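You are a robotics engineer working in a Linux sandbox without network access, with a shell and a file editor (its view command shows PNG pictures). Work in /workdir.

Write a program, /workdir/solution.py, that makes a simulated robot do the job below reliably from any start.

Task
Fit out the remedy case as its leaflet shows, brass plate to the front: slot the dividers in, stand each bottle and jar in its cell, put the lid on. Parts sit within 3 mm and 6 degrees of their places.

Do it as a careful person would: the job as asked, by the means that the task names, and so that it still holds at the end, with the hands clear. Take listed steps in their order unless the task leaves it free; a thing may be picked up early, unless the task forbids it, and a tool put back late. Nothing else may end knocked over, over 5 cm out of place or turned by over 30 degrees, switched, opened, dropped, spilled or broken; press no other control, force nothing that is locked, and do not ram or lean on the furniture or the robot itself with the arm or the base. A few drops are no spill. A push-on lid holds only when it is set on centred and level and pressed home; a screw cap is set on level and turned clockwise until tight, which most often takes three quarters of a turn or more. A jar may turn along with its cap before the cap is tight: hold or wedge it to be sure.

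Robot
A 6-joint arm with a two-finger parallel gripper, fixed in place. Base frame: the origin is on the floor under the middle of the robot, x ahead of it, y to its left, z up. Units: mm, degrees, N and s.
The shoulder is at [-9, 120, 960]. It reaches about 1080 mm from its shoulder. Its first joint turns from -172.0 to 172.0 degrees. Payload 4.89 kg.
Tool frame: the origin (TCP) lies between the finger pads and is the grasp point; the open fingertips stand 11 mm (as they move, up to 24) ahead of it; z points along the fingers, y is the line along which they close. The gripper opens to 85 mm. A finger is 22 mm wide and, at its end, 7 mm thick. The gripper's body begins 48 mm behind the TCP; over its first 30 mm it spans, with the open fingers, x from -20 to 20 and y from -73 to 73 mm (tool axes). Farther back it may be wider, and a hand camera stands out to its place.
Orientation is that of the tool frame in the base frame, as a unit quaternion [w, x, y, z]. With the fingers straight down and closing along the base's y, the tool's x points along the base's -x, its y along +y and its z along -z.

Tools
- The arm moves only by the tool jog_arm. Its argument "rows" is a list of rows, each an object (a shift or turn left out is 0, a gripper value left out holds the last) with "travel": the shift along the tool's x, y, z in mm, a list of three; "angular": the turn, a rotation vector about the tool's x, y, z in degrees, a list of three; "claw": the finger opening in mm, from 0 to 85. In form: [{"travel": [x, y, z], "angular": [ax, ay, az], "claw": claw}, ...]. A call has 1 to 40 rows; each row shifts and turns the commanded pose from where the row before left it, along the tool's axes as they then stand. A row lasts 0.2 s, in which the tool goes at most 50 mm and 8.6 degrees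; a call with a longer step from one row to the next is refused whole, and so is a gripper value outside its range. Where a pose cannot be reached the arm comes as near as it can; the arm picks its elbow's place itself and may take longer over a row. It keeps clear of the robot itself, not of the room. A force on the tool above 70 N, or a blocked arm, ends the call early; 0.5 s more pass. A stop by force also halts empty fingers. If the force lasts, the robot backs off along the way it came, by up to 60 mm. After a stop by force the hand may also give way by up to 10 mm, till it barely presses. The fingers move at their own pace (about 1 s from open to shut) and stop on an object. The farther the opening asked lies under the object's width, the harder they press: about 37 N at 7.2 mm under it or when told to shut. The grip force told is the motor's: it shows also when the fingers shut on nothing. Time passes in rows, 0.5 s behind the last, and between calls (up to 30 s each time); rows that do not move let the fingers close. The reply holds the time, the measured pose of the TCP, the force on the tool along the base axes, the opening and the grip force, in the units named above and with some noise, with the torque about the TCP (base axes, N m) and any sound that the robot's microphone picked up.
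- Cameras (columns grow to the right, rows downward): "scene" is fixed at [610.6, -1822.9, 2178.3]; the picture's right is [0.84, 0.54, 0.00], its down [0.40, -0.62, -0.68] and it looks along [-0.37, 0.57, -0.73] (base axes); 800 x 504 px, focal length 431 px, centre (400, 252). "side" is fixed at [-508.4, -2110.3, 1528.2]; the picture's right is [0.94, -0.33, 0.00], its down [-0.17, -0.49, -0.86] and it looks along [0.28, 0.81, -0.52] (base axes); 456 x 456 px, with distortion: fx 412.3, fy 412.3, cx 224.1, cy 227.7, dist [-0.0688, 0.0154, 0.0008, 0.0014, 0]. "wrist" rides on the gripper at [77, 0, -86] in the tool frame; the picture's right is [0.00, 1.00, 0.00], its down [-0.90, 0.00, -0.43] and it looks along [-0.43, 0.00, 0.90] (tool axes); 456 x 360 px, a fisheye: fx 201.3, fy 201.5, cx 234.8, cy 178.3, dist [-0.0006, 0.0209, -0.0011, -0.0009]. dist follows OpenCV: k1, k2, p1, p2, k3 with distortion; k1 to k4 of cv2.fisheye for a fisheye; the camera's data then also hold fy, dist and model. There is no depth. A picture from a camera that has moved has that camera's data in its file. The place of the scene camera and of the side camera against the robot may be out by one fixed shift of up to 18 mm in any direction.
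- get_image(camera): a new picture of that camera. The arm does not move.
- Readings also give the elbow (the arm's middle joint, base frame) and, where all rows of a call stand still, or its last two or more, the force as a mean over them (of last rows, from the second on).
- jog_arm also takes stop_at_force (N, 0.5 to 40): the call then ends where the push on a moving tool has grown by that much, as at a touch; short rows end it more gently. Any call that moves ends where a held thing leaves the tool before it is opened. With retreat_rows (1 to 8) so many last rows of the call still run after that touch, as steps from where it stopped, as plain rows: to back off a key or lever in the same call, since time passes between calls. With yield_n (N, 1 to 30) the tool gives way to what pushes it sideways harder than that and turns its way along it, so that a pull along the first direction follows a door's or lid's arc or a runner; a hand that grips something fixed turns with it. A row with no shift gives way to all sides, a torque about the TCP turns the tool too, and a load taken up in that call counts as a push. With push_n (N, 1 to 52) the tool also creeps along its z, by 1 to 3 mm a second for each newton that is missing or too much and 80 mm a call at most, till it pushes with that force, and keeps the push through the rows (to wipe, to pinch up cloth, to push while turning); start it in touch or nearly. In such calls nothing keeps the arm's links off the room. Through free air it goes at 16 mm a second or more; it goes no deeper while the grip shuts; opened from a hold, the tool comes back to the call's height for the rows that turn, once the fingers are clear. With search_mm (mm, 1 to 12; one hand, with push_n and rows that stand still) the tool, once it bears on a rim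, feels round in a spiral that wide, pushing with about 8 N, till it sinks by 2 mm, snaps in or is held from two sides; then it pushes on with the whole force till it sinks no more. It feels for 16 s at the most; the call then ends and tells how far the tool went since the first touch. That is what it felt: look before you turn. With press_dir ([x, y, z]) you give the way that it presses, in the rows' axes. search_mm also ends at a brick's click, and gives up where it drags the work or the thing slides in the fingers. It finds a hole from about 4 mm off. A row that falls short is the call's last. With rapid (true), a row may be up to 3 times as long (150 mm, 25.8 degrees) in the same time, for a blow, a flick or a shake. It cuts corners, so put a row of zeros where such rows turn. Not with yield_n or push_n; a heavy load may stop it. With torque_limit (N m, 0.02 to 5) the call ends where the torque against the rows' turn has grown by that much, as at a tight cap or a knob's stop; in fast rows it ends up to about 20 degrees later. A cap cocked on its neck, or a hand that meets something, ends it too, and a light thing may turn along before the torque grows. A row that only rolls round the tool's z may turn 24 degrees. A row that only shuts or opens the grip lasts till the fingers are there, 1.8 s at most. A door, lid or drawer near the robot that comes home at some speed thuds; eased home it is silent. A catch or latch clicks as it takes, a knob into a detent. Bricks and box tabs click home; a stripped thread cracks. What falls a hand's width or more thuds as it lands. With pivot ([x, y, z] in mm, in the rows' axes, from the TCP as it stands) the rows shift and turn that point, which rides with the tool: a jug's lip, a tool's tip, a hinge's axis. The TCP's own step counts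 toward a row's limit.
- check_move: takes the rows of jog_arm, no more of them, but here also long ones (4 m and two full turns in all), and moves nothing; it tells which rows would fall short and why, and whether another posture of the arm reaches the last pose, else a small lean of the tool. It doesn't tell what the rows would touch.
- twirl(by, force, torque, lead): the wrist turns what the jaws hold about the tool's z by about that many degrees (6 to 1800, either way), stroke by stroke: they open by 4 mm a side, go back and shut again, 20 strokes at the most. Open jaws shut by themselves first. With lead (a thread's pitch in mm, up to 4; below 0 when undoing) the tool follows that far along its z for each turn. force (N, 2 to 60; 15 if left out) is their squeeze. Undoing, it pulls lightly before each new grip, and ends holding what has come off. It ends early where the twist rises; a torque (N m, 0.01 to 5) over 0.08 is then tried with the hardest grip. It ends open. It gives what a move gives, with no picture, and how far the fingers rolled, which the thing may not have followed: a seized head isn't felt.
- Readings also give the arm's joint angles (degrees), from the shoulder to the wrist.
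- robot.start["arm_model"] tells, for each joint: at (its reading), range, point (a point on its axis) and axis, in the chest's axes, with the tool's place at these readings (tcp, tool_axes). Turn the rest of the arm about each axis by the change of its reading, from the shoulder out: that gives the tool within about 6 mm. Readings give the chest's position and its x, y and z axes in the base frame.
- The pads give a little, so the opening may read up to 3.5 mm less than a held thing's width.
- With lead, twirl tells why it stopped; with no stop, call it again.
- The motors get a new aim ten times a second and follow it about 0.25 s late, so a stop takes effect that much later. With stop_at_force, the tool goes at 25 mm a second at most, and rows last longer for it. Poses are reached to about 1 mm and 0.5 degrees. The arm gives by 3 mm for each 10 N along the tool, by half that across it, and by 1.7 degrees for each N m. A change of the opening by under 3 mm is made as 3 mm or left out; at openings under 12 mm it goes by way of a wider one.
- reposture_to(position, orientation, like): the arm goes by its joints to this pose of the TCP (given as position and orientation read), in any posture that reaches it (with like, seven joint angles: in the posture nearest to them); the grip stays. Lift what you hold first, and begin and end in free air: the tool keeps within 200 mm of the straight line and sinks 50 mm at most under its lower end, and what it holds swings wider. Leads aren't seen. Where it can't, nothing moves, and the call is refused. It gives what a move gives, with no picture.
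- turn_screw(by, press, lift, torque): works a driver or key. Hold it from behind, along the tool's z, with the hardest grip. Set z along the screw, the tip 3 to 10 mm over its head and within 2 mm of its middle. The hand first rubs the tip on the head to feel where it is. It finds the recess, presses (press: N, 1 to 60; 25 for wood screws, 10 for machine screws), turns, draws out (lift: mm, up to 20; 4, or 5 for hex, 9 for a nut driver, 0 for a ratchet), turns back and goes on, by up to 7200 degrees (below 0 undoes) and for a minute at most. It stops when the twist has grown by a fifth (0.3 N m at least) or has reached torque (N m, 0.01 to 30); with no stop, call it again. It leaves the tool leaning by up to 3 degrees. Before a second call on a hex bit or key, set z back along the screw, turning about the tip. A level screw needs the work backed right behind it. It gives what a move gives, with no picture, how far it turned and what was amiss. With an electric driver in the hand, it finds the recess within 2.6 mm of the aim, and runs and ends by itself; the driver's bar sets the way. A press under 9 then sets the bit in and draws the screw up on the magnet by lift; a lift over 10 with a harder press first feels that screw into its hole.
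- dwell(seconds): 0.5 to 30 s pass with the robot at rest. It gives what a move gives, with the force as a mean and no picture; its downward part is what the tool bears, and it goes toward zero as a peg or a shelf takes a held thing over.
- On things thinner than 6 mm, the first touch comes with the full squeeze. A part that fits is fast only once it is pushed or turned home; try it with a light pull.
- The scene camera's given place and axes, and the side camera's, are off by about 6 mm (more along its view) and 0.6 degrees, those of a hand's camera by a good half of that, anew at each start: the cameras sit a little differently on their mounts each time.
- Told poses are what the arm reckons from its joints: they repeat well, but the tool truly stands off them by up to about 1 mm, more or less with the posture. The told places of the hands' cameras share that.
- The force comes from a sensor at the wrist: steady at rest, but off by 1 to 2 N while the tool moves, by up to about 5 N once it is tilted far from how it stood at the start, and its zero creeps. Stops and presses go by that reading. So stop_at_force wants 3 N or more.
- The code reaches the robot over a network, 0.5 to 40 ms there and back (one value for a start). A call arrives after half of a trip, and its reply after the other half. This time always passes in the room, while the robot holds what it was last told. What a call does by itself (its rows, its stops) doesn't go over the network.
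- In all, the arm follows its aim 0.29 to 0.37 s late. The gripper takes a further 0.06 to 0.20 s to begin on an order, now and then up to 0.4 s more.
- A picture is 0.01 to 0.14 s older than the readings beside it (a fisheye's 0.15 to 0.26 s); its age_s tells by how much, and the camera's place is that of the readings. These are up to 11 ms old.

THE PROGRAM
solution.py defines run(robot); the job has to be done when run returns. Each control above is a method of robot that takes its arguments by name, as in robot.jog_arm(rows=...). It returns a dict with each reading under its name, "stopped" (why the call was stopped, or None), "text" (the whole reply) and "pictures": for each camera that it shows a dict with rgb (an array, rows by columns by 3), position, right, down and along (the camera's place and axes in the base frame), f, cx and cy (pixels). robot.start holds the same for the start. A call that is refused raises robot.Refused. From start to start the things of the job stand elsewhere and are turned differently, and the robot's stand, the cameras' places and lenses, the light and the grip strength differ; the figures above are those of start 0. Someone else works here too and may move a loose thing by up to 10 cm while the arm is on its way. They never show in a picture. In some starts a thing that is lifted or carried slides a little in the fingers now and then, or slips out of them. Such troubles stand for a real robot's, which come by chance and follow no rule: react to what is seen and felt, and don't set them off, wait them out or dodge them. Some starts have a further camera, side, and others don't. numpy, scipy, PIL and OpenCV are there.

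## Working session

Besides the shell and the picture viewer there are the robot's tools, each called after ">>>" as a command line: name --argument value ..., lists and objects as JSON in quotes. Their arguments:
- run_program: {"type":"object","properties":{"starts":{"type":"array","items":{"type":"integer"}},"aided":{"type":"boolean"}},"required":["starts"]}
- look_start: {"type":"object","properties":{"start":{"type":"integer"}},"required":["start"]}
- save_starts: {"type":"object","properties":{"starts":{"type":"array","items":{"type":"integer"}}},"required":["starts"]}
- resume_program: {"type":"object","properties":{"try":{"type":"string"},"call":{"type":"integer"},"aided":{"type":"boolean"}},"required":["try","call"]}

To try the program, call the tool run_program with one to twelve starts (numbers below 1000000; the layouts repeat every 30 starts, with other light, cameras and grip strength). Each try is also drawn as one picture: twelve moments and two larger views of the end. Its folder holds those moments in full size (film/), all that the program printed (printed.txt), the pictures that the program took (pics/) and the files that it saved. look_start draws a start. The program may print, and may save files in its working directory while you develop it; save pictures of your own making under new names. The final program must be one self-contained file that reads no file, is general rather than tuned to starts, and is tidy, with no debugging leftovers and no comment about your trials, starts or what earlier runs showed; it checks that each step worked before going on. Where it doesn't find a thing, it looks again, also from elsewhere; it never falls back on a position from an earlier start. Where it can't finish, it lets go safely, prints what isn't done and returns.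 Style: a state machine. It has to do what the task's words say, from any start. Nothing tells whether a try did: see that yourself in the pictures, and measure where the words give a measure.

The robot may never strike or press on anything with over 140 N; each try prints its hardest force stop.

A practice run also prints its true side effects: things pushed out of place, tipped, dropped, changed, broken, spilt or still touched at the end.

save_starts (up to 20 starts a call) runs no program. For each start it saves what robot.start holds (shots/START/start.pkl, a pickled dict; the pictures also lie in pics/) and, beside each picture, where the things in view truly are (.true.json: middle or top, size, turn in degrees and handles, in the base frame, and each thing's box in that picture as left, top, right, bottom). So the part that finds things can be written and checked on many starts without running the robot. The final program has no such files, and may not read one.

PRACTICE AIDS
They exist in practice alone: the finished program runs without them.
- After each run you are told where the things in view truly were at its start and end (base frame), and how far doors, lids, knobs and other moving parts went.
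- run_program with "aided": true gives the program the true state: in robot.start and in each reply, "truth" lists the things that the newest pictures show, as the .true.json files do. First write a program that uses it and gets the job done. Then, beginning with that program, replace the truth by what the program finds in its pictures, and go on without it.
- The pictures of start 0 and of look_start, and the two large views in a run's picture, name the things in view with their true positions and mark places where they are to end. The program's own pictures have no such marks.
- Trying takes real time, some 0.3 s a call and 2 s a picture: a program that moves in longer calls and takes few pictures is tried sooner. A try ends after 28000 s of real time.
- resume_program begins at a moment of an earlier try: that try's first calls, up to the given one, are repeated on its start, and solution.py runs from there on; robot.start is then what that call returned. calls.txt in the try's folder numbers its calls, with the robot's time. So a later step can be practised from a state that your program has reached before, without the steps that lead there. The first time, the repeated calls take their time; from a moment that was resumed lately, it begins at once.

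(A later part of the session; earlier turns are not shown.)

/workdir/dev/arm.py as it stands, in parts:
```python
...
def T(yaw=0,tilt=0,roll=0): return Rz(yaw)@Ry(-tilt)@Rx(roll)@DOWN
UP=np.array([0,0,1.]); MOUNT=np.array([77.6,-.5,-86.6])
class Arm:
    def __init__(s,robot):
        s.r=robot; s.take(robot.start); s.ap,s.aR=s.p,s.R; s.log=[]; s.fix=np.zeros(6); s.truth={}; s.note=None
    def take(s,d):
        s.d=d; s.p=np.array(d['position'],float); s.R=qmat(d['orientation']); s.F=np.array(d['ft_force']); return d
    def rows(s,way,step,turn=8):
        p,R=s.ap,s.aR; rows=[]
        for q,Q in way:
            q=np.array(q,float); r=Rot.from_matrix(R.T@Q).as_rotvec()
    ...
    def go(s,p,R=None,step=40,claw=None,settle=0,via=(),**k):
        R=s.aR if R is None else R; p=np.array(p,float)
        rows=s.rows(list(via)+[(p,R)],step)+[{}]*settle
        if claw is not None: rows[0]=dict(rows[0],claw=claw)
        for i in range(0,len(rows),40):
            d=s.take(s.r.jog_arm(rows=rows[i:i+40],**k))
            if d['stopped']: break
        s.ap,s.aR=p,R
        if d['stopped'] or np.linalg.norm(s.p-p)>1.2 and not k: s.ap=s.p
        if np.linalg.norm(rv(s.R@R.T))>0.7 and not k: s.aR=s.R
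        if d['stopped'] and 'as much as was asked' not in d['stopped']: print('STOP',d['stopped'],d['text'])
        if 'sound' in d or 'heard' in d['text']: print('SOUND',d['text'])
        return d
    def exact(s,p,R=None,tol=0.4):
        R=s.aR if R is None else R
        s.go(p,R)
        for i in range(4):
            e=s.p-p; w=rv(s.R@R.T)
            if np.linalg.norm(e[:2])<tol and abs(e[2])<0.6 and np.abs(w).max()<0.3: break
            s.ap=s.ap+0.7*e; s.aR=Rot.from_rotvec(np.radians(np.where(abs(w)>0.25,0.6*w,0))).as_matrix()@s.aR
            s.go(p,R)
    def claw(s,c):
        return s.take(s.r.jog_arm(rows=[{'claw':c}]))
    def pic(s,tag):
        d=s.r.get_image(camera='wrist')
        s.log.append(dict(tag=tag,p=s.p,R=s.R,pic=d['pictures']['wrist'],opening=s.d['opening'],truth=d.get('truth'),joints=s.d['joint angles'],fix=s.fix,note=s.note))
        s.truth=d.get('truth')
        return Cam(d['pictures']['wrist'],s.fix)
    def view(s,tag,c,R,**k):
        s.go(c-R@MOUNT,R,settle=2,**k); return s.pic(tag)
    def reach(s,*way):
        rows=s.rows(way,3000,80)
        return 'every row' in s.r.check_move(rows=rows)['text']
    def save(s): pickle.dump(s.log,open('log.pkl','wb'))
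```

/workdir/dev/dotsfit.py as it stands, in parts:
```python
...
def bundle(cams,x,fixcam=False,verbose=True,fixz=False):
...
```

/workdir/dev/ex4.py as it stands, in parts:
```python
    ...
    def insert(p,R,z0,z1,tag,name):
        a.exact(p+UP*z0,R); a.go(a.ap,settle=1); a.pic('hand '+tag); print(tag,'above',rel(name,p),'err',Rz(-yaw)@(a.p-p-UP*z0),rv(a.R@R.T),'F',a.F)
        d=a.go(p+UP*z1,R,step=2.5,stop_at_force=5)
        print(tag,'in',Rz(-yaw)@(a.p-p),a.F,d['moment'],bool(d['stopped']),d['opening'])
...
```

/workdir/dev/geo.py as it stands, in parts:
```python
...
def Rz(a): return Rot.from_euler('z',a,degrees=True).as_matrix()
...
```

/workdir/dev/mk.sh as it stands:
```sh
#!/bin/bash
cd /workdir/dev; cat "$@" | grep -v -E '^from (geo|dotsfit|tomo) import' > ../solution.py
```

```bash
cd /workdir/dev; python3 - <<'EOF'
s=open('arm.py').read()
s=s.replace("print('STOP',d['stopped'],d['text'])","print('STOP',d['stopped'][:70],s.p,s.F,d['clock'])")
s=s.replace("if 'sound' in d or 'heard' in d['text']: print('SOUND',d['text'])","""extra=[k for k in d if k not in KNOWN]
        if extra: print('EXTRA',[(k,d[k]) for k in extra if 'stopped' not in k and 'stops' not in k]) if any('stop' not in k for k in extra) else None""")
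s=s.replace("class Arm:","KNOWN={'stopped','text','clock','position','orientation','ft_force','mean force','moment','opening','grasp_force','joint angles','elbow',\"joints allow a turn about the tool's z of\",'chest position','chest axes','pictures','truth'}\nclass Arm:")
open('arm.py','w').write(s)
EOF
cat > ex6.py <<'EOF'
def things(t): return t['things'] if isinstance(t,dict) else t
class Lost(Exception): pass
def run(robot):
    a=Arm(robot)
    try: job(a,robot)
    finally: a.save()
def job(a,robot):
    a.go(np.r_[a.p[:2],1120],claw=85)
    a.view('overview',np.array([620,100,1232.]),T())
    th=things(a.truth)
    ld=[t for t in th if t['name']=='long divider'][0]
    yaw=ld['yaw']+90; O=np.r_[ld['centre'][:2],752.]-Rz(yaw)@[126,250,0]
    def W(x,y,z): return O+Rz(yaw)@np.array([x,y,z])
    cams=[a.view('cal',W(*p),T(yaw+r[0],*r[1:])) for p,r in [((0,0,300),(0,0,0)),((0,0,215),(0,-20,0)),((0,0,190),(0,15,0)),((0,0,210),(90,0,0)),((0,0,230),(0,0,20)),((0,0,210),(-90,0,0))]]
    x=np.r_[O[:2],yaw,762,np.zeros(6)]
    x=bundle(cams[:1],x,fixcam=True,verbose=False); x=bundle(cams,x); a.fix=x[4:]; O=np.r_[x[:2],752]; yaw=x[2]
    a.note=(O,yaw)
    a.view('survey',W(-60,220,330),T(yaw)); a.view('survey',W(-60,-220,330),T(yaw))
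    def recase():
        nonlocal O,yaw,x
        c=a.view('case',W(-10,0,230),T(yaw))
        try:
            x2=bundle([c],x,fixcam=True,fixz=True,verbose=False)
            if np.abs(x2-x).max()>0.7: print('case moved',x2[:3]-x[:3])
            x=x2; O=np.r_[x[:2],752]; yaw=x[2]
        except Exception as e: pass
        a.note=(O,yaw)
    def near(name,p):
        c=[t for t in things(a.truth) if name in t['name']]
        if not c: return None
        return min(c,key=lambda t:np.linalg.norm(np.array(t['centre'])-p))
    def rel(name,p):
        t=near(name,p)
        return None if t is None else f"{(Rz(-yaw)@(np.array(t['centre'])-p)).round(1)} yaw {t['yaw']+90-yaw:.0f} tilt {t['tilt']}"
    def go(*p,**k):
        d=a.go(*p,**k)
        if d['stopped']: raise Lost()
    def transfer(name,p0,height,goal,grips,depth,opening,shut,entry):
        for attempt in range(3):
            c=p0+[0,0,0.]; c[2]=752+height+150; c=c+Rz(yaw)@[-30,0,0]
            for tilt in (0,15,30,45):
                R=T(yaw,tilt); cc=c-Rz(yaw)@[tilt,0,0]
                if a.reach((cc-R@MOUNT+Rz(yaw)@[10,0,0],R)): break
            a.go(np.r_[a.ap[:2],max(a.ap[2],890)]); a.view('look '+name,cc,R,claw=opening)
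            t=near(name,p0)
            if t is None: print(name,'NOT SEEN'); return
            p=np.array(t['centre'],float)
            if np.linalg.norm(p-p0)>4:
                print('MOVED',name,Rz(-yaw)@(p-p0),t['yaw'],t['tilt']); p0=p
                if t['tilt']>8: print('FALLEN',t); a.view('fallen',np.r_[p[:2],752+230],T(yaw)); return
                continue
            py=t['yaw']+90 if name in('short','long','lid') else yaw
            for gy,tilt,off in grips:
                G=T(gy,tilt); tip=np.array([0,off,height/2-depth])
                g=tip-24*G[:,2]+11*G[:,0]*np.sign(G[2,0])*(tilt!=0)
                P=p+Rz(py)@g; R=Rz(py)@G
                if a.reach((P+UP*100-Rz(py)@[40,0,0],R),(P+UP*25+Rz(py)@[5,0,0],R),(P+Rz(py)@[5,0,0],R)): break
            else: print('OUT OF REACH'); return
            if tilt: print('tilt',tilt,off)
            try:
                go(P+UP*(depth+12),R,via=[(P+UP*100-Rz(py)@[40,0,0],R)] if name in('short','long') else (),settle=2); a.pic('over '+name)
                t2=near(name,p)
                if t2 is None or np.linalg.norm(np.array(t2['centre'])-p)>3: print('MOVED LATE',name,rel(name,p)); p0=np.array(t2['centre']); continue
                a.exact(P,R); d=a.claw(shut); op=d['opening']
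                if op<shut+1.5: print('EMPTY',name,op); a.pic('empty'); print(rel(name,p)); raise Lost()
                go(P+UP*25,step=8); up=100+height/2+752-p[2]
                go(P+UP*up-Rz(py)@[40 if name in ('short','long') else 0,0,0],settle=1); a.pic('lifted '+name)
                s1=rel(name,a.p-Rz(py)@g)
                q=W(*goal)+Rz(yaw)@g; R=Rz(yaw)@G
                go(np.r_[q[:2],a.ap[2]],R,step=30)
                a.exact(q+UP*entry,R); go(a.ap,settle=1); a.pic('hand '+name)
                if a.d['opening']<shut+1.5: raise Lost()
                t2=near(name,q); e=np.array(t2['centre'])-(a.p-Rz(yaw)@g)
                s2=rel(name,a.p-Rz(yaw)@g)
                if np.linalg.norm(e)>2.5 or t2['tilt']>1: print('SLID',name,s1,'|',s2,a.d['opening'],op); q=q-e; a.exact(q+UP*entry,R); a.go(a.ap,settle=1); a.pic('hand2 '+name)
                d=a.go(q+UP*(-2 if not tilt else 4),R,step=2.5,stop_at_force=5)
                msg=f"{name} in {(Rz(-yaw)@(a.p-q)).round(1)} F {a.F} op {op}"
                if a.p[2]-q[2]>(3 if not tilt else 6): print('BLOCKED',d['moment'],d['stopped']); a.pic('blocked')
                a.claw(op+8); a.go(a.p+UP*55); recase(); print(msg,'->',rel(name,W(*goal)))
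                return
            except Lost:
                print('LOST',name,'lift',a.p[2]-P[2],'away',np.linalg.norm((a.p-P)[:2])); a.go(a.ap,settle=3); a.pic('lost'); print('   ',rel(name,p))
                t=near(name,p); p0=np.array(t['centre']) if t else p
                a.claw(opening)
    for i,Y in enumerate((-60,-20,20,60)):
        transfer('short',W(36,190+40*i,23),40,(0,Y,30),[(0,0,0),(0,10,0),(0,20,0)],13,20,0,54)
    transfer('long',W(126,250,23),40,(0,0,30),[(-90,0,0),(-90,-20,0),(-90,-35,0),(-90,-45,0),(-90,-35,-40),(-90,-45,-40),(-90,-55,-40)],16,20,0,54)
    names=['hawthorn','valerian','arnica','thyme','yarrow','violet','marigold','sage','rose','linden']
    for i,n in enumerate(names):
        t=[t for t in th if n in t['name']][0]; top=78 if i<5 else 80
        transfer(n,np.array(t['centre']),top,(20 if i<5 else -20,80-40*(i%5),10+top/2),[(0,0,0)],16,50,10,54)
    t=[t for t in th if 'lid' in t['name']][0]
    transfer('lid',np.array(t['centre']),87,(0,0,48+43.5),[(-90,0,0)],16,40,0,50)
EOF
python3 - <<'EOF'
import sys; sys.path.insert(0,'/workdir/dev')
exec(open('/workdir/dev/geo.py').read()); exec(open('/workdir/dev/arm.py').read())
print(T(-90,0),T(-90,-30),T(0,20),sep='\n')
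EOF
./mk.sh geo.py dotsfit.py arm.py ex6.py
```

```text
[[-0.  1.  0.]
 [ 1.  0.  0.]
 [ 0.  0. -1.]]
[[-0.    1.   -0.  ]
 [ 0.87  0.    0.5 ]
 [ 0.5   0.   -0.87]]
[[-0.94  0.    0.34]
 [ 0.    1.    0.  ]
 [-0.34  0.   -0.94]]
```

>>> run_program --starts '[0,1,3,4,5,6,7,8,9,10,11,13]' --aided true

```text
start 0: the program ran to its end; ended at 470 s after 431 calls; force stops 0; side effects: none; picture: runs/010_start0/film.png
truly, at the start (base frame, mm): short divider middle [760.0, 537.0, 775.0], turned -86.0 degrees; short divider middle [763.0, 497.0, 775.0], turned -86.0 degrees; short divider middle [766.0, 457.0, 775.0], turned -86.0 degrees; short divider middle [769.0, 418.0, 775.0], turned -86.0 degrees; long divider middle [857.0, 485.0, 775.0], turned -86.0 degrees; hawthorn tincture bottle middle [647.0, 57.0, 791.0], turned -86.0 degrees; valerian tincture bottle middle [602.0, 449.0, 791.0], turned -10.0 degrees; arnica tincture bottle middle [726.0, -57.0, 791.0], turned -86.0 degrees; thyme tincture bottle middle [682.0, 381.0, 791.0], turned -86.0 degrees; yarrow tincture bottle middle [666.0, -122.0, 791.0], turned -86.0 degrees; corked violet jar middle [613.0, 556.0, 792.0], turned -86.0 degrees; corked marigold jar middle [719.0, -109.0, 792.0], turned -168.0 degrees; corked sage jar middle [657.0, -2.0, 792.0], turned -86.0 degrees; corked rose jar middle [620.0, 401.0, 792.0], turned -86.0 degrees; corked linden jar middle [719.0, 33.0, 792.0], turned -86.0 degrees; case lid middle [859.0, -22.0, 796.0], turned -86.0 degrees
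truly, at the end (base frame, mm): short divider middle [745.0, 285.0, 782.0], turned -86.0 degrees; short divider middle [751.0, 206.0, 782.0], turned -85.0 degrees; short divider middle [754.0, 166.0, 782.0], turned -86.0 degrees; long divider middle [750.0, 225.0, 782.0], turned -86.0 degrees; hawthorn tincture bottle middle [763.0, 306.0, 801.0], turned -85.0 degrees; valerian tincture bottle middle [766.0, 266.0, 801.0], turned -10.0 degrees; arnica tincture bottle middle [769.0, 227.0, 801.0], turned -85.0 degrees; thyme tincture bottle middle [772.0, 186.0, 801.0], turned -86.0 degrees; yarrow tincture bottle middle [775.0, 146.0, 801.0], turned -86.0 degrees; corked violet jar middle [724.0, 304.0, 802.0], turned -85.0 degrees; corked marigold jar middle [727.0, 264.0, 802.0], turned -168.0 degrees; corked sage jar middle [729.0, 225.0, 802.0], turned -86.0 degrees; corked rose jar middle [732.0, 184.0, 802.0], turned -86.0 degrees; corked linden jar middle [735.0, 143.0, 802.0], turned -86.0 degrees; case lid middle [750.0, 226.0, 844.0], turned -86.0 degrees; remedy case middle [749.0, 225.0, 780.0], turned -86.0 degrees
57 [749.3  225.89   4.45 762.43  -1.3    4.54  -5.17  -0.13   0.22   0.15] 0.11241518907617751
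sd [0.03 0.03 0.03 0.12 0.14 0.17 0.1  0.04 0.03 0.03]
short in [0.1 0.1 0.6] F [0.1 0.1 0.5] op 3.2 -> [0.  0.1 0. ] yaw -0 tilt 0
short in [-0.5  0.4 -0.1] F [-0.5 -0.1  3.4] op 3.2 -> [-0.8  0.3  0. ] yaw -0 tilt 0
short in [-0.3  0.4  0.4] F [ 0.4 -0.2  3.9] op 3.5 -> [ 0.3 -0.7  0. ] yaw -1 tilt 0
short in [ 0.7 -0.1 -0.8] F [0.4 0.  0.9] op 3.2 -> [-0.6 -0.4  0. ] yaw 1 tilt 0
tilt -20 0
BLOCKED [-0.08, 0.06, 0.07] stopped in row 17: the force on the tool changed by as much as was asked; the commanded pose now lies on the row's line, as far along as the tool got
long in [ 0.2 -0.2 17.8] F [ 0.4  0.9 -0.3] op 3.2 -> [ 0.8 -0.5  0. ] yaw -0 tilt 0
hawthorn in [ 0.3 -0.3  0.5] F [-0.4 -0.4  2.4] op 20.9 -> [-0.1 -0.9  0. ] yaw 1 tilt 0
valerian in [ 0.3 -0.   0.3] F [-0.7 -0.1  3.3] op 20.9 -> [ 0.  -1.2  0. ] yaw 76 tilt 0
arnica in [0.1 0.4 0.2] F [0.2 0.1 0.5] op 20.9 -> [-0.1 -0.1  0. ] yaw 1 tilt 0
thyme in [-0.1  0.3 -1. ] F [ 0.   0.3 -0.2] op 20.9 -> [-0.2 -1.1  0. ] yaw -0 tilt 0
yarrow in [-0.2 -0.3  0.7] F [0.2 0.5 1.5] op 20.9 -> [-0.7 -1.6  0. ] yaw -0 tilt 0
violet in [ 0.3 -0.2 -0.1] F [0.1 0.9 2.5] op 22.3 -> [0.7 0.3 0. ] yaw 1 tilt 0
marigold in [ 0.2 -0.1  0. ] F [-0.3  0.7  2.7] op 22.3 -> [ 0.6 -0.1  0. ] yaw -82 tilt 0
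sage in [-0.7  0.4 -0.1] F [0.2 0.6 1.9] op 22.3 -> [-0.3  1.   0. ] yaw -0 tilt 0
rose in [-0.8  0.3  0.5] F [-0.3  0.9  3. ] op 22.9 -> [-0.4 -0.2  0. ] yaw -0 tilt 0
linden in [-0.  -0.3  0.3] F [-0.1  0.2  2.1] op 22.9 -> [-0.5 -1.3  0. ] yaw -0 tilt 0
lid in [-0.  -0.4  0.2] F [-0.2  0.9 -0.5] op 11.9 -> [0.7 0.4 0.5] yaw -0 tilt 0

start 1: the program ran to its end; ended at 537 s after 467 calls; force stops 0; side effects: none; picture: runs/010_start1/film.png
truly, at the start (base frame, mm): short divider middle [748.0, 346.0, 775.0], turned -94.0 degrees; short divider middle [745.0, 306.0, 775.0], turned -94.0 degrees; short divider middle [743.0, 267.0, 775.0], turned -94.0 degrees; short divider middle [740.0, 227.0, 775.0], turned -94.0 degrees; long divider middle [837.0, 281.0, 775.0], turned -94.0 degrees; hawthorn tincture bottle middle [568.0, -113.0, 791.0], turned -94.0 degrees; valerian tincture bottle middle [599.0, 296.0, 791.0], turned -94.0 degrees; arnica tincture bottle middle [648.0, -234.0, 791.0], turned 163.0 degrees; thyme tincture bottle middle [648.0, 202.0, 791.0], turned -94.0 degrees; yarrow tincture bottle middle [576.0, -276.0, 791.0], turned -8.0 degrees; corked violet jar middle [605.0, 385.0, 792.0], turned -94.0 degrees; corked marigold jar middle [632.0, -298.0, 792.0], turned -94.0 degrees; corked sage jar middle [569.0, -173.0, 792.0], turned -94.0 degrees; corked rose jar middle [590.0, 231.0, 792.0], turned -94.0 degrees; corked linden jar middle [636.0, -148.0, 792.0], turned -94.0 degrees; case lid middle [767.0, -221.0, 796.0], turned -94.0 degrees
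truly, at the end (base frame, mm): short divider middle [696.0, 99.0, 782.0], turned -94.0 degrees; short divider middle [688.0, -20.0, 782.0], turned -94.0 degrees; long divider middle [692.0, 39.0, 782.0], turned -94.0 degrees; hawthorn tincture bottle middle [718.0, 117.0, 801.0], turned -94.0 degrees; valerian tincture bottle middle [716.0, 77.0, 801.0], turned -94.0 degrees; arnica tincture bottle middle [713.0, 37.0, 801.0], turned 163.0 degrees; thyme tincture bottle middle [711.0, -2.0, 801.0], turned -94.0 degrees; yarrow tincture bottle middle [708.0, -42.0, 801.0], turned -8.0 degrees; corked violet jar middle [678.0, 120.0, 802.0], turned -94.0 degrees; corked marigold jar middle [675.0, 80.0, 802.0], turned -94.0 degrees; corked sage jar middle [673.0, 40.0, 802.0], turned -93.0 degrees; corked rose jar middle [671.0, 1.0, 802.0], turned -86.0 degrees; corked linden jar middle [668.0, -39.0, 802.0], turned -94.0 degrees; case lid middle [693.0, 39.0, 844.0], turned -94.0 degrees; remedy case middle [693.0, 39.0, 780.0], turned -94.0 degrees; cream work board middle [693.0, 39.0, 753.0], turned -94.0 degrees
  -3.89   0.18   0.26  -0.22] 0.0998315584282754
sd [0.03 0.03 0.03 0.13 0.15 0.18 0.1  0.05 0.04 0.03]
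short in [-0.   0.2  0.3] F [-0.9  0.   4.2] op 3.2 -> [-0.9  0.7  0. ] yaw -0 tilt 0
STOP stopped in row 4: the held thing left the tool; the commanded pose is  [704.  269.8 902.3] [ 0.  -0.2 -0.3] 75.6
LOST short lift 96.29999999999995 away 39.10038362983156
    [-1.  -0.1  5. ] yaw -0 tilt 8
SLID short [0.3 0.4 0.5] yaw -0 tilt 8 | [-0.1 -0.2  1.1] yaw -0 tilt 8 3.2 3.2
BLOCKED [-0.01, -0.09, 0.0] stopped in row 9: the force on the tool changed by as much as was asked; the commanded pose now lies on the row's line, as far along as the tool got
short in [ 0.3 -0.1 37.6] F [-0.1 -0.1 -0.5] op 3.2 -> [ 1.3 -0.2 37. ] yaw -0 tilt 8
STOP stopped in row 4: the held thing left the tool; the commanded pose is  [744.6 306.9 831.2] [ 0.2 -0.1 -0.1] 118.0
LOST short lift 25.200000000000045 away 0.9848857801795805
    [-1.1  0.9  0. ] yaw -0 tilt 0
BLOCKED [0.02, 0.07, -0.01] stopped in row 6: the force on the tool changed by as much as was asked; the commanded pose now lies on the row's line, as far along as the tool got
short in [-0.1  0.5 44.4] F [ 0.3 -0.2  0. ] op 3.2 -> [-0.2  0.   0. ] yaw -0 tilt 0
short in [0.  0.2 0.1] F [ 0.6 -0.2  1.5] op 3.2 -> [-0.7  0.2  0. ] yaw -0 tilt 0
BLOCKED [0.08, 0.03, -0.01] stopped in row 10: the force on the tool changed by as much as was asked; the commanded pose now lies on the row's line, as far along as the tool got
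long in [-0.3  1.2 37.4] F [ 0.4  0.2 -0.4] op 3.2 -> [-0.9  0.1 12. ] yaw -0 tilt 2
hawthorn in [ 0.1 -0.2 -0.1] F [ 0.4 -0.5  1. ] op 20.8 -> [ 0.1 -0.4  0. ] yaw -0 tilt 0
valerian in [ 0.2 -0.9  0.3] F [-0.1 -0.5  2.6] op 20.8 -> [ 0.6 -0.5  0. ] yaw -0 tilt 0
arnica in [0.4 0.2 0.5] F [0.3 0.  0.2] op 20.8 -> [ 0.1 -0.7  0. ] yaw 257 tilt 0
thyme in [ 0.2  0.1 -0.8] F [-0.2 -0.1 -0.5] op 20.8 -> [0.8 0.3 0. ] yaw -0 tilt 0
yarrow in [-0.2  0.1 -0.1] F [0.1 0.  1.7] op 20.8 -> [0.3 0.4 0. ] yaw 86 tilt 0
violet in [0.1 0.1 0. ] F [0.4 0.1 2.1] op 22.4 -> [-0.4 -0.1  0. ] yaw -0 tilt 0
marigold in [ 0.2 -0.   0.1] F [-0.1  0.1  1.4] op 22.4 -> [-0.8 -0.4  0. ] yaw -0 tilt 0
sage in [0.1 0.1 0.6] F [-0.5  0.2  2.1] op 22.4 -> [-0.1 -0.5  0. ] yaw 1 tilt 0
rose in [ 0.2  0.6 -1.2] F [-0.4 -0.1  0.2] op 22.4 -> [0.5 0.5 0. ] yaw 8 tilt 0
linden in [ 0.3  0.3 -0.4] F [-0.2  0.2  1.2] op 22.4 -> [0.2 0.4 0. ] yaw -0 tilt 0
lid in [ 0.5 -0.4  0.4] F [-0.6  0.4 -0.4] op 12.0 -> [-0.1 -0.1  0.5] yaw -0 tilt 0

start 3: the program ran to its end; ended at 455 s after 423 calls; force stops 0; side effects: none; picture: runs/010_start3/film.png
truly, at the start (base frame, mm): short divider middle [709.0, 382.0, 775.0], turned -86.0 degrees; short divider middle [712.0, 342.0, 775.0], turned -86.0 degrees; short divider middle [715.0, 302.0, 775.0], turned -86.0 degrees; short divider middle [718.0, 262.0, 775.0], turned -86.0 degrees; long divider middle [806.0, 329.0, 775.0], turned -86.0 degrees; hawthorn tincture bottle middle [593.0, -98.0, 791.0], turned -86.0 degrees; valerian tincture bottle middle [586.0, 313.0, 791.0], turned 139.0 degrees; arnica tincture bottle middle [671.0, -212.0, 791.0], turned -86.0 degrees; thyme tincture bottle middle [630.0, 226.0, 791.0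], turned -86.0 degrees; yarrow tincture bottle middle [611.0, -277.0, 791.0], turned -86.0 degrees; corked violet jar middle [562.0, 402.0, 792.0], turned -86.0 degrees; corked marigold jar middle [680.0, -272.0, 792.0], turned -86.0 degrees; corked sage jar middle [602.0, -157.0, 792.0], turned -86.0 degrees; corked rose jar middle [568.0, 247.0, 792.0], turned -86.0 degrees; corked linden jar middle [665.0, -122.0, 792.0], turned -86.0 degrees; case lid middle [804.0, -178.0, 796.0], turned -86.0 degrees
truly, at the end (base frame, mm): short divider middle [692.0, 131.0, 782.0], turned -86.0 degrees; short divider middle [697.0, 51.0, 782.0], turned -86.0 degrees; long divider middle [696.0, 70.0, 782.0], turned -86.0 degrees; hawthorn tincture bottle middle [710.0, 152.0, 801.0], turned -86.0 degrees; valerian tincture bottle middle [712.0, 112.0, 801.0], turned 139.0 degrees; arnica tincture bottle middle [715.0, 71.0, 801.0], turned -86.0 degrees; thyme tincture bottle middle [718.0, 33.0, 801.0], turned -86.0 degrees; yarrow tincture bottle middle [720.0, -7.0, 801.0], turned -86.0 degrees; corked violet jar middle [669.0, 148.0, 802.0], turned -86.0 degrees; corked marigold jar middle [673.0, 109.0, 802.0], turned -86.0 degrees; corked sage jar middle [676.0, 68.0, 802.0], turned -86.0 degrees; corked rose jar middle [679.0, 29.0, 802.0], turned -86.0 degrees; corked linden jar middle [681.0, -11.0, 802.0], turned -86.0 degrees; case lid middle [695.0, 71.0, 844.0], turned -86.0 degrees; remedy case middle [696.0, 70.0, 780.0], turned -86.0 degrees; cream work board middle [696.0, 70.0, 753.0], turned -86.0 degrees
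53 [695.76  70.68   4.28 762.11  -0.78  -1.23  -1.55  -0.09   0.28   0.  ] 0.10436759161887384
sd [0.03 0.03 0.03 0.12 0.14 0.17 0.1  0.04 0.03 0.03]
short in [ 0.1  0.1 -1.1] F [ 0.4 -0.7  0.6] op 3.3 -> [-0.1 -0.   0. ] yaw -0 tilt 0
short in [ 0.3 -0.1 -0.1] F [-0.4  0.3  4.2] op 3.3 -> [0.2 0.2 0. ] yaw -0 tilt 0
BLOCKED [0.07, 0.07, 0.01] stopped in row 7: the force on the tool changed by as much as was asked; the commanded pose now lies on the row's line, as far along as the tool got
short in [ 0.5  0.2 43.8] F [ 0.4 -0.6 -0.3] op 3.3 -> [1.  0.2 0. ] yaw -0 tilt 0
short in [ 0.3  0.2 -0.2] F [ 0.3 -0.5  0.5] op 3.3 -> [0.9 0.3 0. ] yaw -0 tilt 0
long in [ 0.2 -0.2  0. ] F [-0.3  0.2  2.6] op 3.3 -> [ 0.5 -0.8  0. ] yaw -0 tilt 0
hawthorn in [0.2 0.5 0.6] F [-0.3  0.4  0.5] op 20.9 -> [ 0.4 -0.   0. ] yaw -0 tilt 0
valerian in [-0.  -0.4 -0.4] F [-0.4  0.4  2.4] op 20.9 -> [-0.5 -0.1  0. ] yaw 225 tilt 0
arnica in [ 0.1 -0.6 -0.2] F [-0.8  0.   3.2] op 20.9 -> [-0.5 -1.2  0. ] yaw -0 tilt 0
thyme in [0.2 0.6 0.1] F [-0.9  0.3  2.9] op 20.9 -> [-0.3  0.7  0. ] yaw -0 tilt 0
yarrow in [-0.4  0.2  0.1] F [0.3 0.3 2.5] op 20.9 -> [-1.2  0.7  0. ] yaw -0 tilt 0
violet in [ 0.4  0.1 -0.7] F [-0.4  0.8  1. ] op 22.4 -> [-0.8 -1.   0. ] yaw -0 tilt 0
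marigold in [ 0.1 -0.3  0. ] F [-0.6  0.2  5. ] op 22.9 -> [ 0.4 -0.2  0. ] yaw -0 tilt 0
sage in [-0.1  0.1  0.2] F [ 0.  -0.2  3.4] op 22.9 -> [ 0.4 -1.3  0. ] yaw -0 tilt 0
rose in [ 0.3  0.2 -0.1] F [-0.1 -0.3  2. ] op 22.4 -> [ 0.5 -0.4  0. ] yaw -0 tilt 0
linden in [-0.2  0.2  0.3] F [-0.5  0.2  3.6] op 22.9 -> [-0.4 -0.5  0. ] yaw -0 tilt 0
lid in [-0.2 -0.1  2.3] F [ 0. -3. -1.] op 12.1 -> [-0.5  0.3  0.5] yaw -0 tilt 0

start 4: the program crashed; ended at 21 s after 15 calls; force stops 0; side effects: none; picture: runs/010_start4/film.png
truly, at the start (base frame, mm): short divider middle [954.0, 218.0, 775.0], turned -104.0 degrees; short divider middle [944.0, 179.0, 775.0], turned -104.0 degrees; short divider middle [934.0, 140.0, 775.0], turned -104.0 degrees; short divider middle [925.0, 101.0, 775.0], turned -104.0 degrees; long divider middle [1029.0, 137.0, 775.0], turned -104.0 degrees; hawthorn tincture bottle middle [694.0, -202.0, 791.0], turned -104.0 degrees; valerian tincture bottle middle [795.0, 212.0, 791.0], turned 37.0 degrees; arnica tincture bottle middle [711.0, -343.0, 791.0], turned -106.0 degrees; thyme tincture bottle middle [830.0, 94.0, 791.0], turned -104.0 degrees; yarrow tincture bottle middle [656.0, -378.0, 791.0], turned -104.0 degrees; corked violet jar middle [819.0, 297.0, 792.0], turned -118.0 degrees; corked marigold jar middle [724.0, -395.0, 792.0], turned -104.0 degrees; corked sage jar middle [692.0, -274.0, 792.0], turned 132.0 degrees; corked rose jar middle [778.0, 133.0, 792.0], turned -104.0 degrees; corked linden jar middle [755.0, -248.0, 792.0], turned -104.0 degrees; case lid middle [870.0, -344.0, 796.0], turned -104.0 degrees
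truly, at the end (base frame, mm): short divider middle [954.0, 218.0, 775.0], turned -104.0 degrees; short divider middle [944.0, 179.0, 775.0], turned -104.0 degrees; short divider middle [934.0, 140.0, 775.0], turned -104.0 degrees; short divider middle [925.0, 101.0, 775.0], turned -104.0 degrees; long divider middle [1029.0, 137.0, 775.0], turned -104.0 degrees; hawthorn tincture bottle middle [694.0, -202.0, 791.0], turned -104.0 degrees; valerian tincture bottle middle [795.0, 212.0, 791.0], turned 37.0 degrees; arnica tincture bottle middle [711.0, -343.0, 791.0], turned -106.0 degrees; thyme tincture bottle middle [830.0, 94.0, 791.0], turned -104.0 degrees; yarrow tincture bottle middle [656.0, -378.0, 791.0], turned -104.0 degrees; corked violet jar middle [819.0, 297.0, 792.0], turned -118.0 degrees; corked marigold jar middle [724.0, -395.0, 792.0], turned -104.0 degrees; corked sage jar middle [692.0, -274.0, 792.0], turned 132.0 degrees; corked rose jar middle [778.0, 133.0, 792.0], turned -104.0 degrees; corked linden jar middle [755.0, -248.0, 792.0], turned -104.0 degrees; case lid middle [870.0, -344.0, 796.0], turned -104.0 degrees
EXTRA [('out of reach, approached as far as the arm can', 'row 3 (row 3: joint 3 at its end (1 is at the shoulder); short by 23.0 mm and 4.0 degrees)')]
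Traceback (most recent call last):
  File "solution.py", line 143, in run
    try: job(a,robot)
         ~~~^^^^^^^^^
  File "solution.py", line 154, in job
    x=bundle(cams[:1],x,fixcam=True,verbose=False); x=bundle(cams,x); a.fix=x[4:]; O=np.r_[x[:2],752]; yaw=x[2]
  File "solution.py", line 71, in bundle
    s=least_squares(res,x); x=s.x
  File "solution.py", line 70, in res
    return np.r_[np.concatenate([cams[v].set(x[4:]).proj(D[j])-uv for v,j,uv,r in obs])/0.15,pr,(x[3]-x0[3])*(1e3 if fixz else 0)]
                 ~~~~~~~~~~~~~~^^^^^^^^^^^^^^^^^^^^^^^^^^^^^^^^^^^^^^^^^^^^^^^^^^^^^^^^
ValueError: need at least one array to concatenate

start 5: the program ran to its end; ended at 488 s after 449 calls; force stops 0; side effects: none; picture: runs/010_start5/film.png
truly, at the start (base frame, mm): short divider middle [810.0, 262.0, 775.0], turned -96.0 degrees; short divider middle [806.0, 223.0, 775.0], turned -96.0 degrees; short divider middle [801.0, 183.0, 775.0], turned -96.0 degrees; short divider middle [796.0, 143.0, 775.0], turned -96.0 degrees; long divider middle [896.0, 192.0, 775.0], turned -96.0 degrees; hawthorn tincture bottle middle [608.0, -188.0, 791.0], turned -96.0 degrees; valerian tincture bottle middle [659.0, 219.0, 791.0], turned -96.0 degrees; arnica tincture bottle middle [685.0, -308.0, 791.0], turned -97.0 degrees; thyme tincture bottle middle [711.0, 139.0, 791.0], turned 144.0 degrees; yarrow tincture bottle middle [593.0, -367.0, 791.0], turned -96.0 degrees; corked violet jar middle [669.0, 308.0, 792.0], turned -96.0 degrees; corked marigold jar middle [653.0, -390.0, 792.0], turned 47.0 degrees; corked sage jar middle [606.0, -248.0, 792.0], turned -96.0 degrees; corked rose jar middle [647.0, 155.0, 792.0], turned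 -96.0 degrees; corked linden jar middle [680.0, -241.0, 792.0], turned 70.0 degrees; case lid middle [801.0, -305.0, 796.0], turned -96.0 degrees
truly, at the end (base frame, mm): short divider middle [747.0, 18.0, 782.0], turned -96.0 degrees; short divider middle [742.0, -22.0, 782.0], turned -96.0 degrees; short divider middle [738.0, -62.0, 782.0], turned -96.0 degrees; short divider middle [733.0, -101.0, 782.0], turned -96.0 degrees; long divider middle [740.0, -42.0, 782.0], turned -96.0 degrees; hawthorn tincture bottle middle [769.0, 37.0, 801.0], turned -97.0 degrees; valerian tincture bottle middle [764.0, -4.0, 801.0], turned -96.0 degrees; arnica tincture bottle middle [759.0, -44.0, 801.0], turned -97.0 degrees; thyme tincture bottle middle [756.0, -84.0, 801.0], turned 144.0 degrees; yarrow tincture bottle middle [750.0, -123.0, 801.0], turned -96.0 degrees; corked violet jar middle [729.0, 41.0, 802.0], turned -97.0 degrees; corked marigold jar middle [725.0, 0.0, 802.0], turned 47.0 degrees; corked sage jar middle [719.0, -40.0, 802.0], turned -97.0 degrees; corked rose jar middle [715.0, -79.0, 802.0], turned -97.0 degrees; corked linden jar middle [711.0, -119.0, 802.0], turned 70.0 degrees; case lid middle [740.0, -42.0, 844.0], turned -96.0 degrees
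55 [739.78 -41.72  -6.42 762.07  -0.02  -2.55  -0.87   0.21  -0.03   0.09] 0.11226626305679283
sd [0.03 0.03 0.03 0.12 0.14 0.16 0.1  0.04 0.03 0.03]
SLID short [-0.6  0.1 -4.5] yaw 0 tilt 0 | [-1.1 -0.  -4.7] yaw 0 tilt 0 3.2 3.2
short in [ 0.1  0.2 -0.4] F [0.1 0.7 1. ] op 3.2 -> [0.9 0.7 0. ] yaw 1 tilt 0
short in [ 0.1 -0.6  0.3] F [0.1 0.4 0.6] op 3.2 -> [ 0.6 -0.3  0. ] yaw 0 tilt 0
BLOCKED [-0.16, 0.04, 0.01] stopped in row 10: the force on the tool changed by as much as was asked; the commanded pose now lies on the row's line, as far along as the tool got
short in [ 0.7  0.2 34.3] F [ 0.7  1.  -0.2] op 3.2 -> [ 0.1 -0.2  0. ] yaw 0 tilt 0
short in [ 0.  -0.1  0.5] F [-0.8 -0.4  4.7] op 3.2 -> [0.6 0.1 0. ] yaw -1 tilt 0
long in [ 0.3  0.1 -1. ] F [0.2 0.5 0.5] op 3.5 -> [ 0.3 -0.4  0. ] yaw 0 tilt 0
hawthorn in [0.4 0.7 0.7] F [-0.7  0.9  3. ] op 20.8 -> [0.4 1.4 0. ] yaw -1 tilt 0
valerian in [-0.1 -0.  -0.2] F [-0.2  1.   3. ] op 20.8 -> [-0.   0.1  0. ] yaw 0 tilt 0
arnica in [ 0.4  0.1 -0.5] F [-0.6  0.8  1.9] op 20.8 -> [-0.6 -0.2  0. ] yaw -1 tilt 0
thyme in [ 0.1 -0.  -0.2] F [-0.9  0.7  2.3] op 20.8 -> [ 0.9 -0.3  0. ] yaw 240 tilt 0
yarrow in [-0.1 -0.1 -0.3] F [0.2 0.2 0.6] op 20.8 -> [-0.8  0.3  0. ] yaw 0 tilt 0
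violet in [-0.9 -0.3 -0.5] F [-0.2  0.7  2.6] op 22.7 -> [0.2 0.9 0. ] yaw -1 tilt 0
marigold in [ 0.6 -0.3  0.7] F [-0.3 -0.2  3.3] op 22.7 -> [ 0.8 -0.3  0. ] yaw 143 tilt 0
sage in [ 0.4 -0.9 -0.7] F [0.2 0.1 1.6] op 22.7 -> [-0.8 -0.7  0. ] yaw -1 tilt 0
rose in [ 0.2 -0.7  0.5] F [-0.5  1.   4. ] op 22.7 -> [-0.4  0.1  0. ] yaw -1 tilt 0
linden in [ 0.3 -0.5  1.4] F [0.1 0.1 1.1] op 22.4 -> [ 0.  -0.1  0. ] yaw 166 tilt 0
lid in [-0.1 -0.5  0.4] F [ 0.5  0.9 -0.6] op 12.0 -> [ 0.3 -0.4  0.5] yaw 0 tilt 0

start 6: the program ran to its end; ended at 532 s after 460 calls; force stops 0; side effects: none; picture: runs/010_start6/film.png
truly, at the start (base frame, mm): short divider middle [875.0, 229.0, 775.0], turned -100.0 degrees; short divider middle [868.0, 189.0, 775.0], turned -100.0 degrees; short divider middle [861.0, 150.0, 775.0], turned -100.0 degrees; short divider middle [854.0, 110.0, 775.0], turned -100.0 degrees; long divider middle [956.0, 153.0, 775.0], turned -100.0 degrees; hawthorn tincture bottle middle [645.0, -208.0, 791.0], turned -100.0 degrees; valerian tincture bottle middle [722.0, 195.0, 791.0], turned -100.0 degrees; arnica tincture bottle middle [693.0, -338.0, 791.0], turned -100.0 degrees; thyme tincture bottle middle [760.0, 97.0, 791.0], turned -100.0 degrees; yarrow tincture bottle middle [618.0, -386.0, 791.0], turned -100.0 degrees; corked violet jar middle [754.0, 280.0, 792.0], turned -178.0 degrees; corked marigold jar middle [671.0, -400.0, 792.0], turned -104.0 degrees; corked sage jar middle [639.0, -268.0, 792.0], turned -100.0 degrees; corked rose jar middle [706.0, 132.0, 792.0], turned -100.0 degrees; corked linden jar middle [718.0, -239.0, 792.0], turned 153.0 degrees; case lid middle [830.0, -337.0, 796.0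], turned -100.0 degrees
truly, at the end (base frame, mm): long divider middle [787.0, -70.0, 782.0], turned -100.0 degrees; hawthorn tincture bottle middle [820.0, 3.0, 801.0], turned -100.0 degrees; valerian tincture bottle middle [812.0, -34.0, 801.0], turned -106.0 degrees; arnica tincture bottle middle [806.0, -74.0, 801.0], turned -100.0 degrees; thyme tincture bottle middle [799.0, -114.0, 801.0], turned -100.0 degrees; yarrow tincture bottle middle [792.0, -153.0, 801.0], turned -100.0 degrees; corked violet jar middle [780.0, 11.0, 802.0], turned -178.0 degrees; corked marigold jar middle [773.0, -28.0, 802.0], turned -104.0 degrees; corked sage jar middle [767.0, -68.0, 802.0], turned -100.0 degrees; corked rose jar middle [759.0, -106.0, 802.0], turned -100.0 degrees; corked linden jar middle [752.0, -146.0, 802.0], turned 153.0 degrees; case lid middle [787.0, -71.0, 844.0], turned -100.0 degrees; remedy case middle [786.0, -70.0, 780.0], turned -100.0 degrees; cream work board middle [786.0, -70.0, 753.0], turned -100.0 degrees; remedy case leaflet middle [1098.0, -120.0, 873.0], turned -98.0 degrees
55 [786.42 -70.48 -10.08 762.27   1.63   1.76   1.64  -0.01   0.09   0.25] 0.11453088278349749
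sd [0.03 0.03 0.03 0.12 0.14 0.15 0.1  0.04 0.03 0.03]
short in [ 0.2 -0.4 -0.1] F [-0.2 -0.2  1.5] op 3.3 -> [ 0.3 -0.3  0. ] yaw 0 tilt 0
short in [-0.5  0.2  0. ] F [0.3 0.  2.5] op 3.3 -> [-0.7 -0.9  0. ] yaw 0 tilt 0
case moved [ 0.8  -0.04 -0.07]
short in [-0.   0.1 -0.2] F [0.2 0.1 2.4] op 3.3 -> [-0.6 -0.2  0. ] yaw 0 tilt 0
BLOCKED [0.0, 0.01, 0.0] stopped in row 7: the force on the tool changed by as much as was asked; the commanded pose now lies on the row's line, as far along as the tool got
case moved [-0.74  0.15  0.01]
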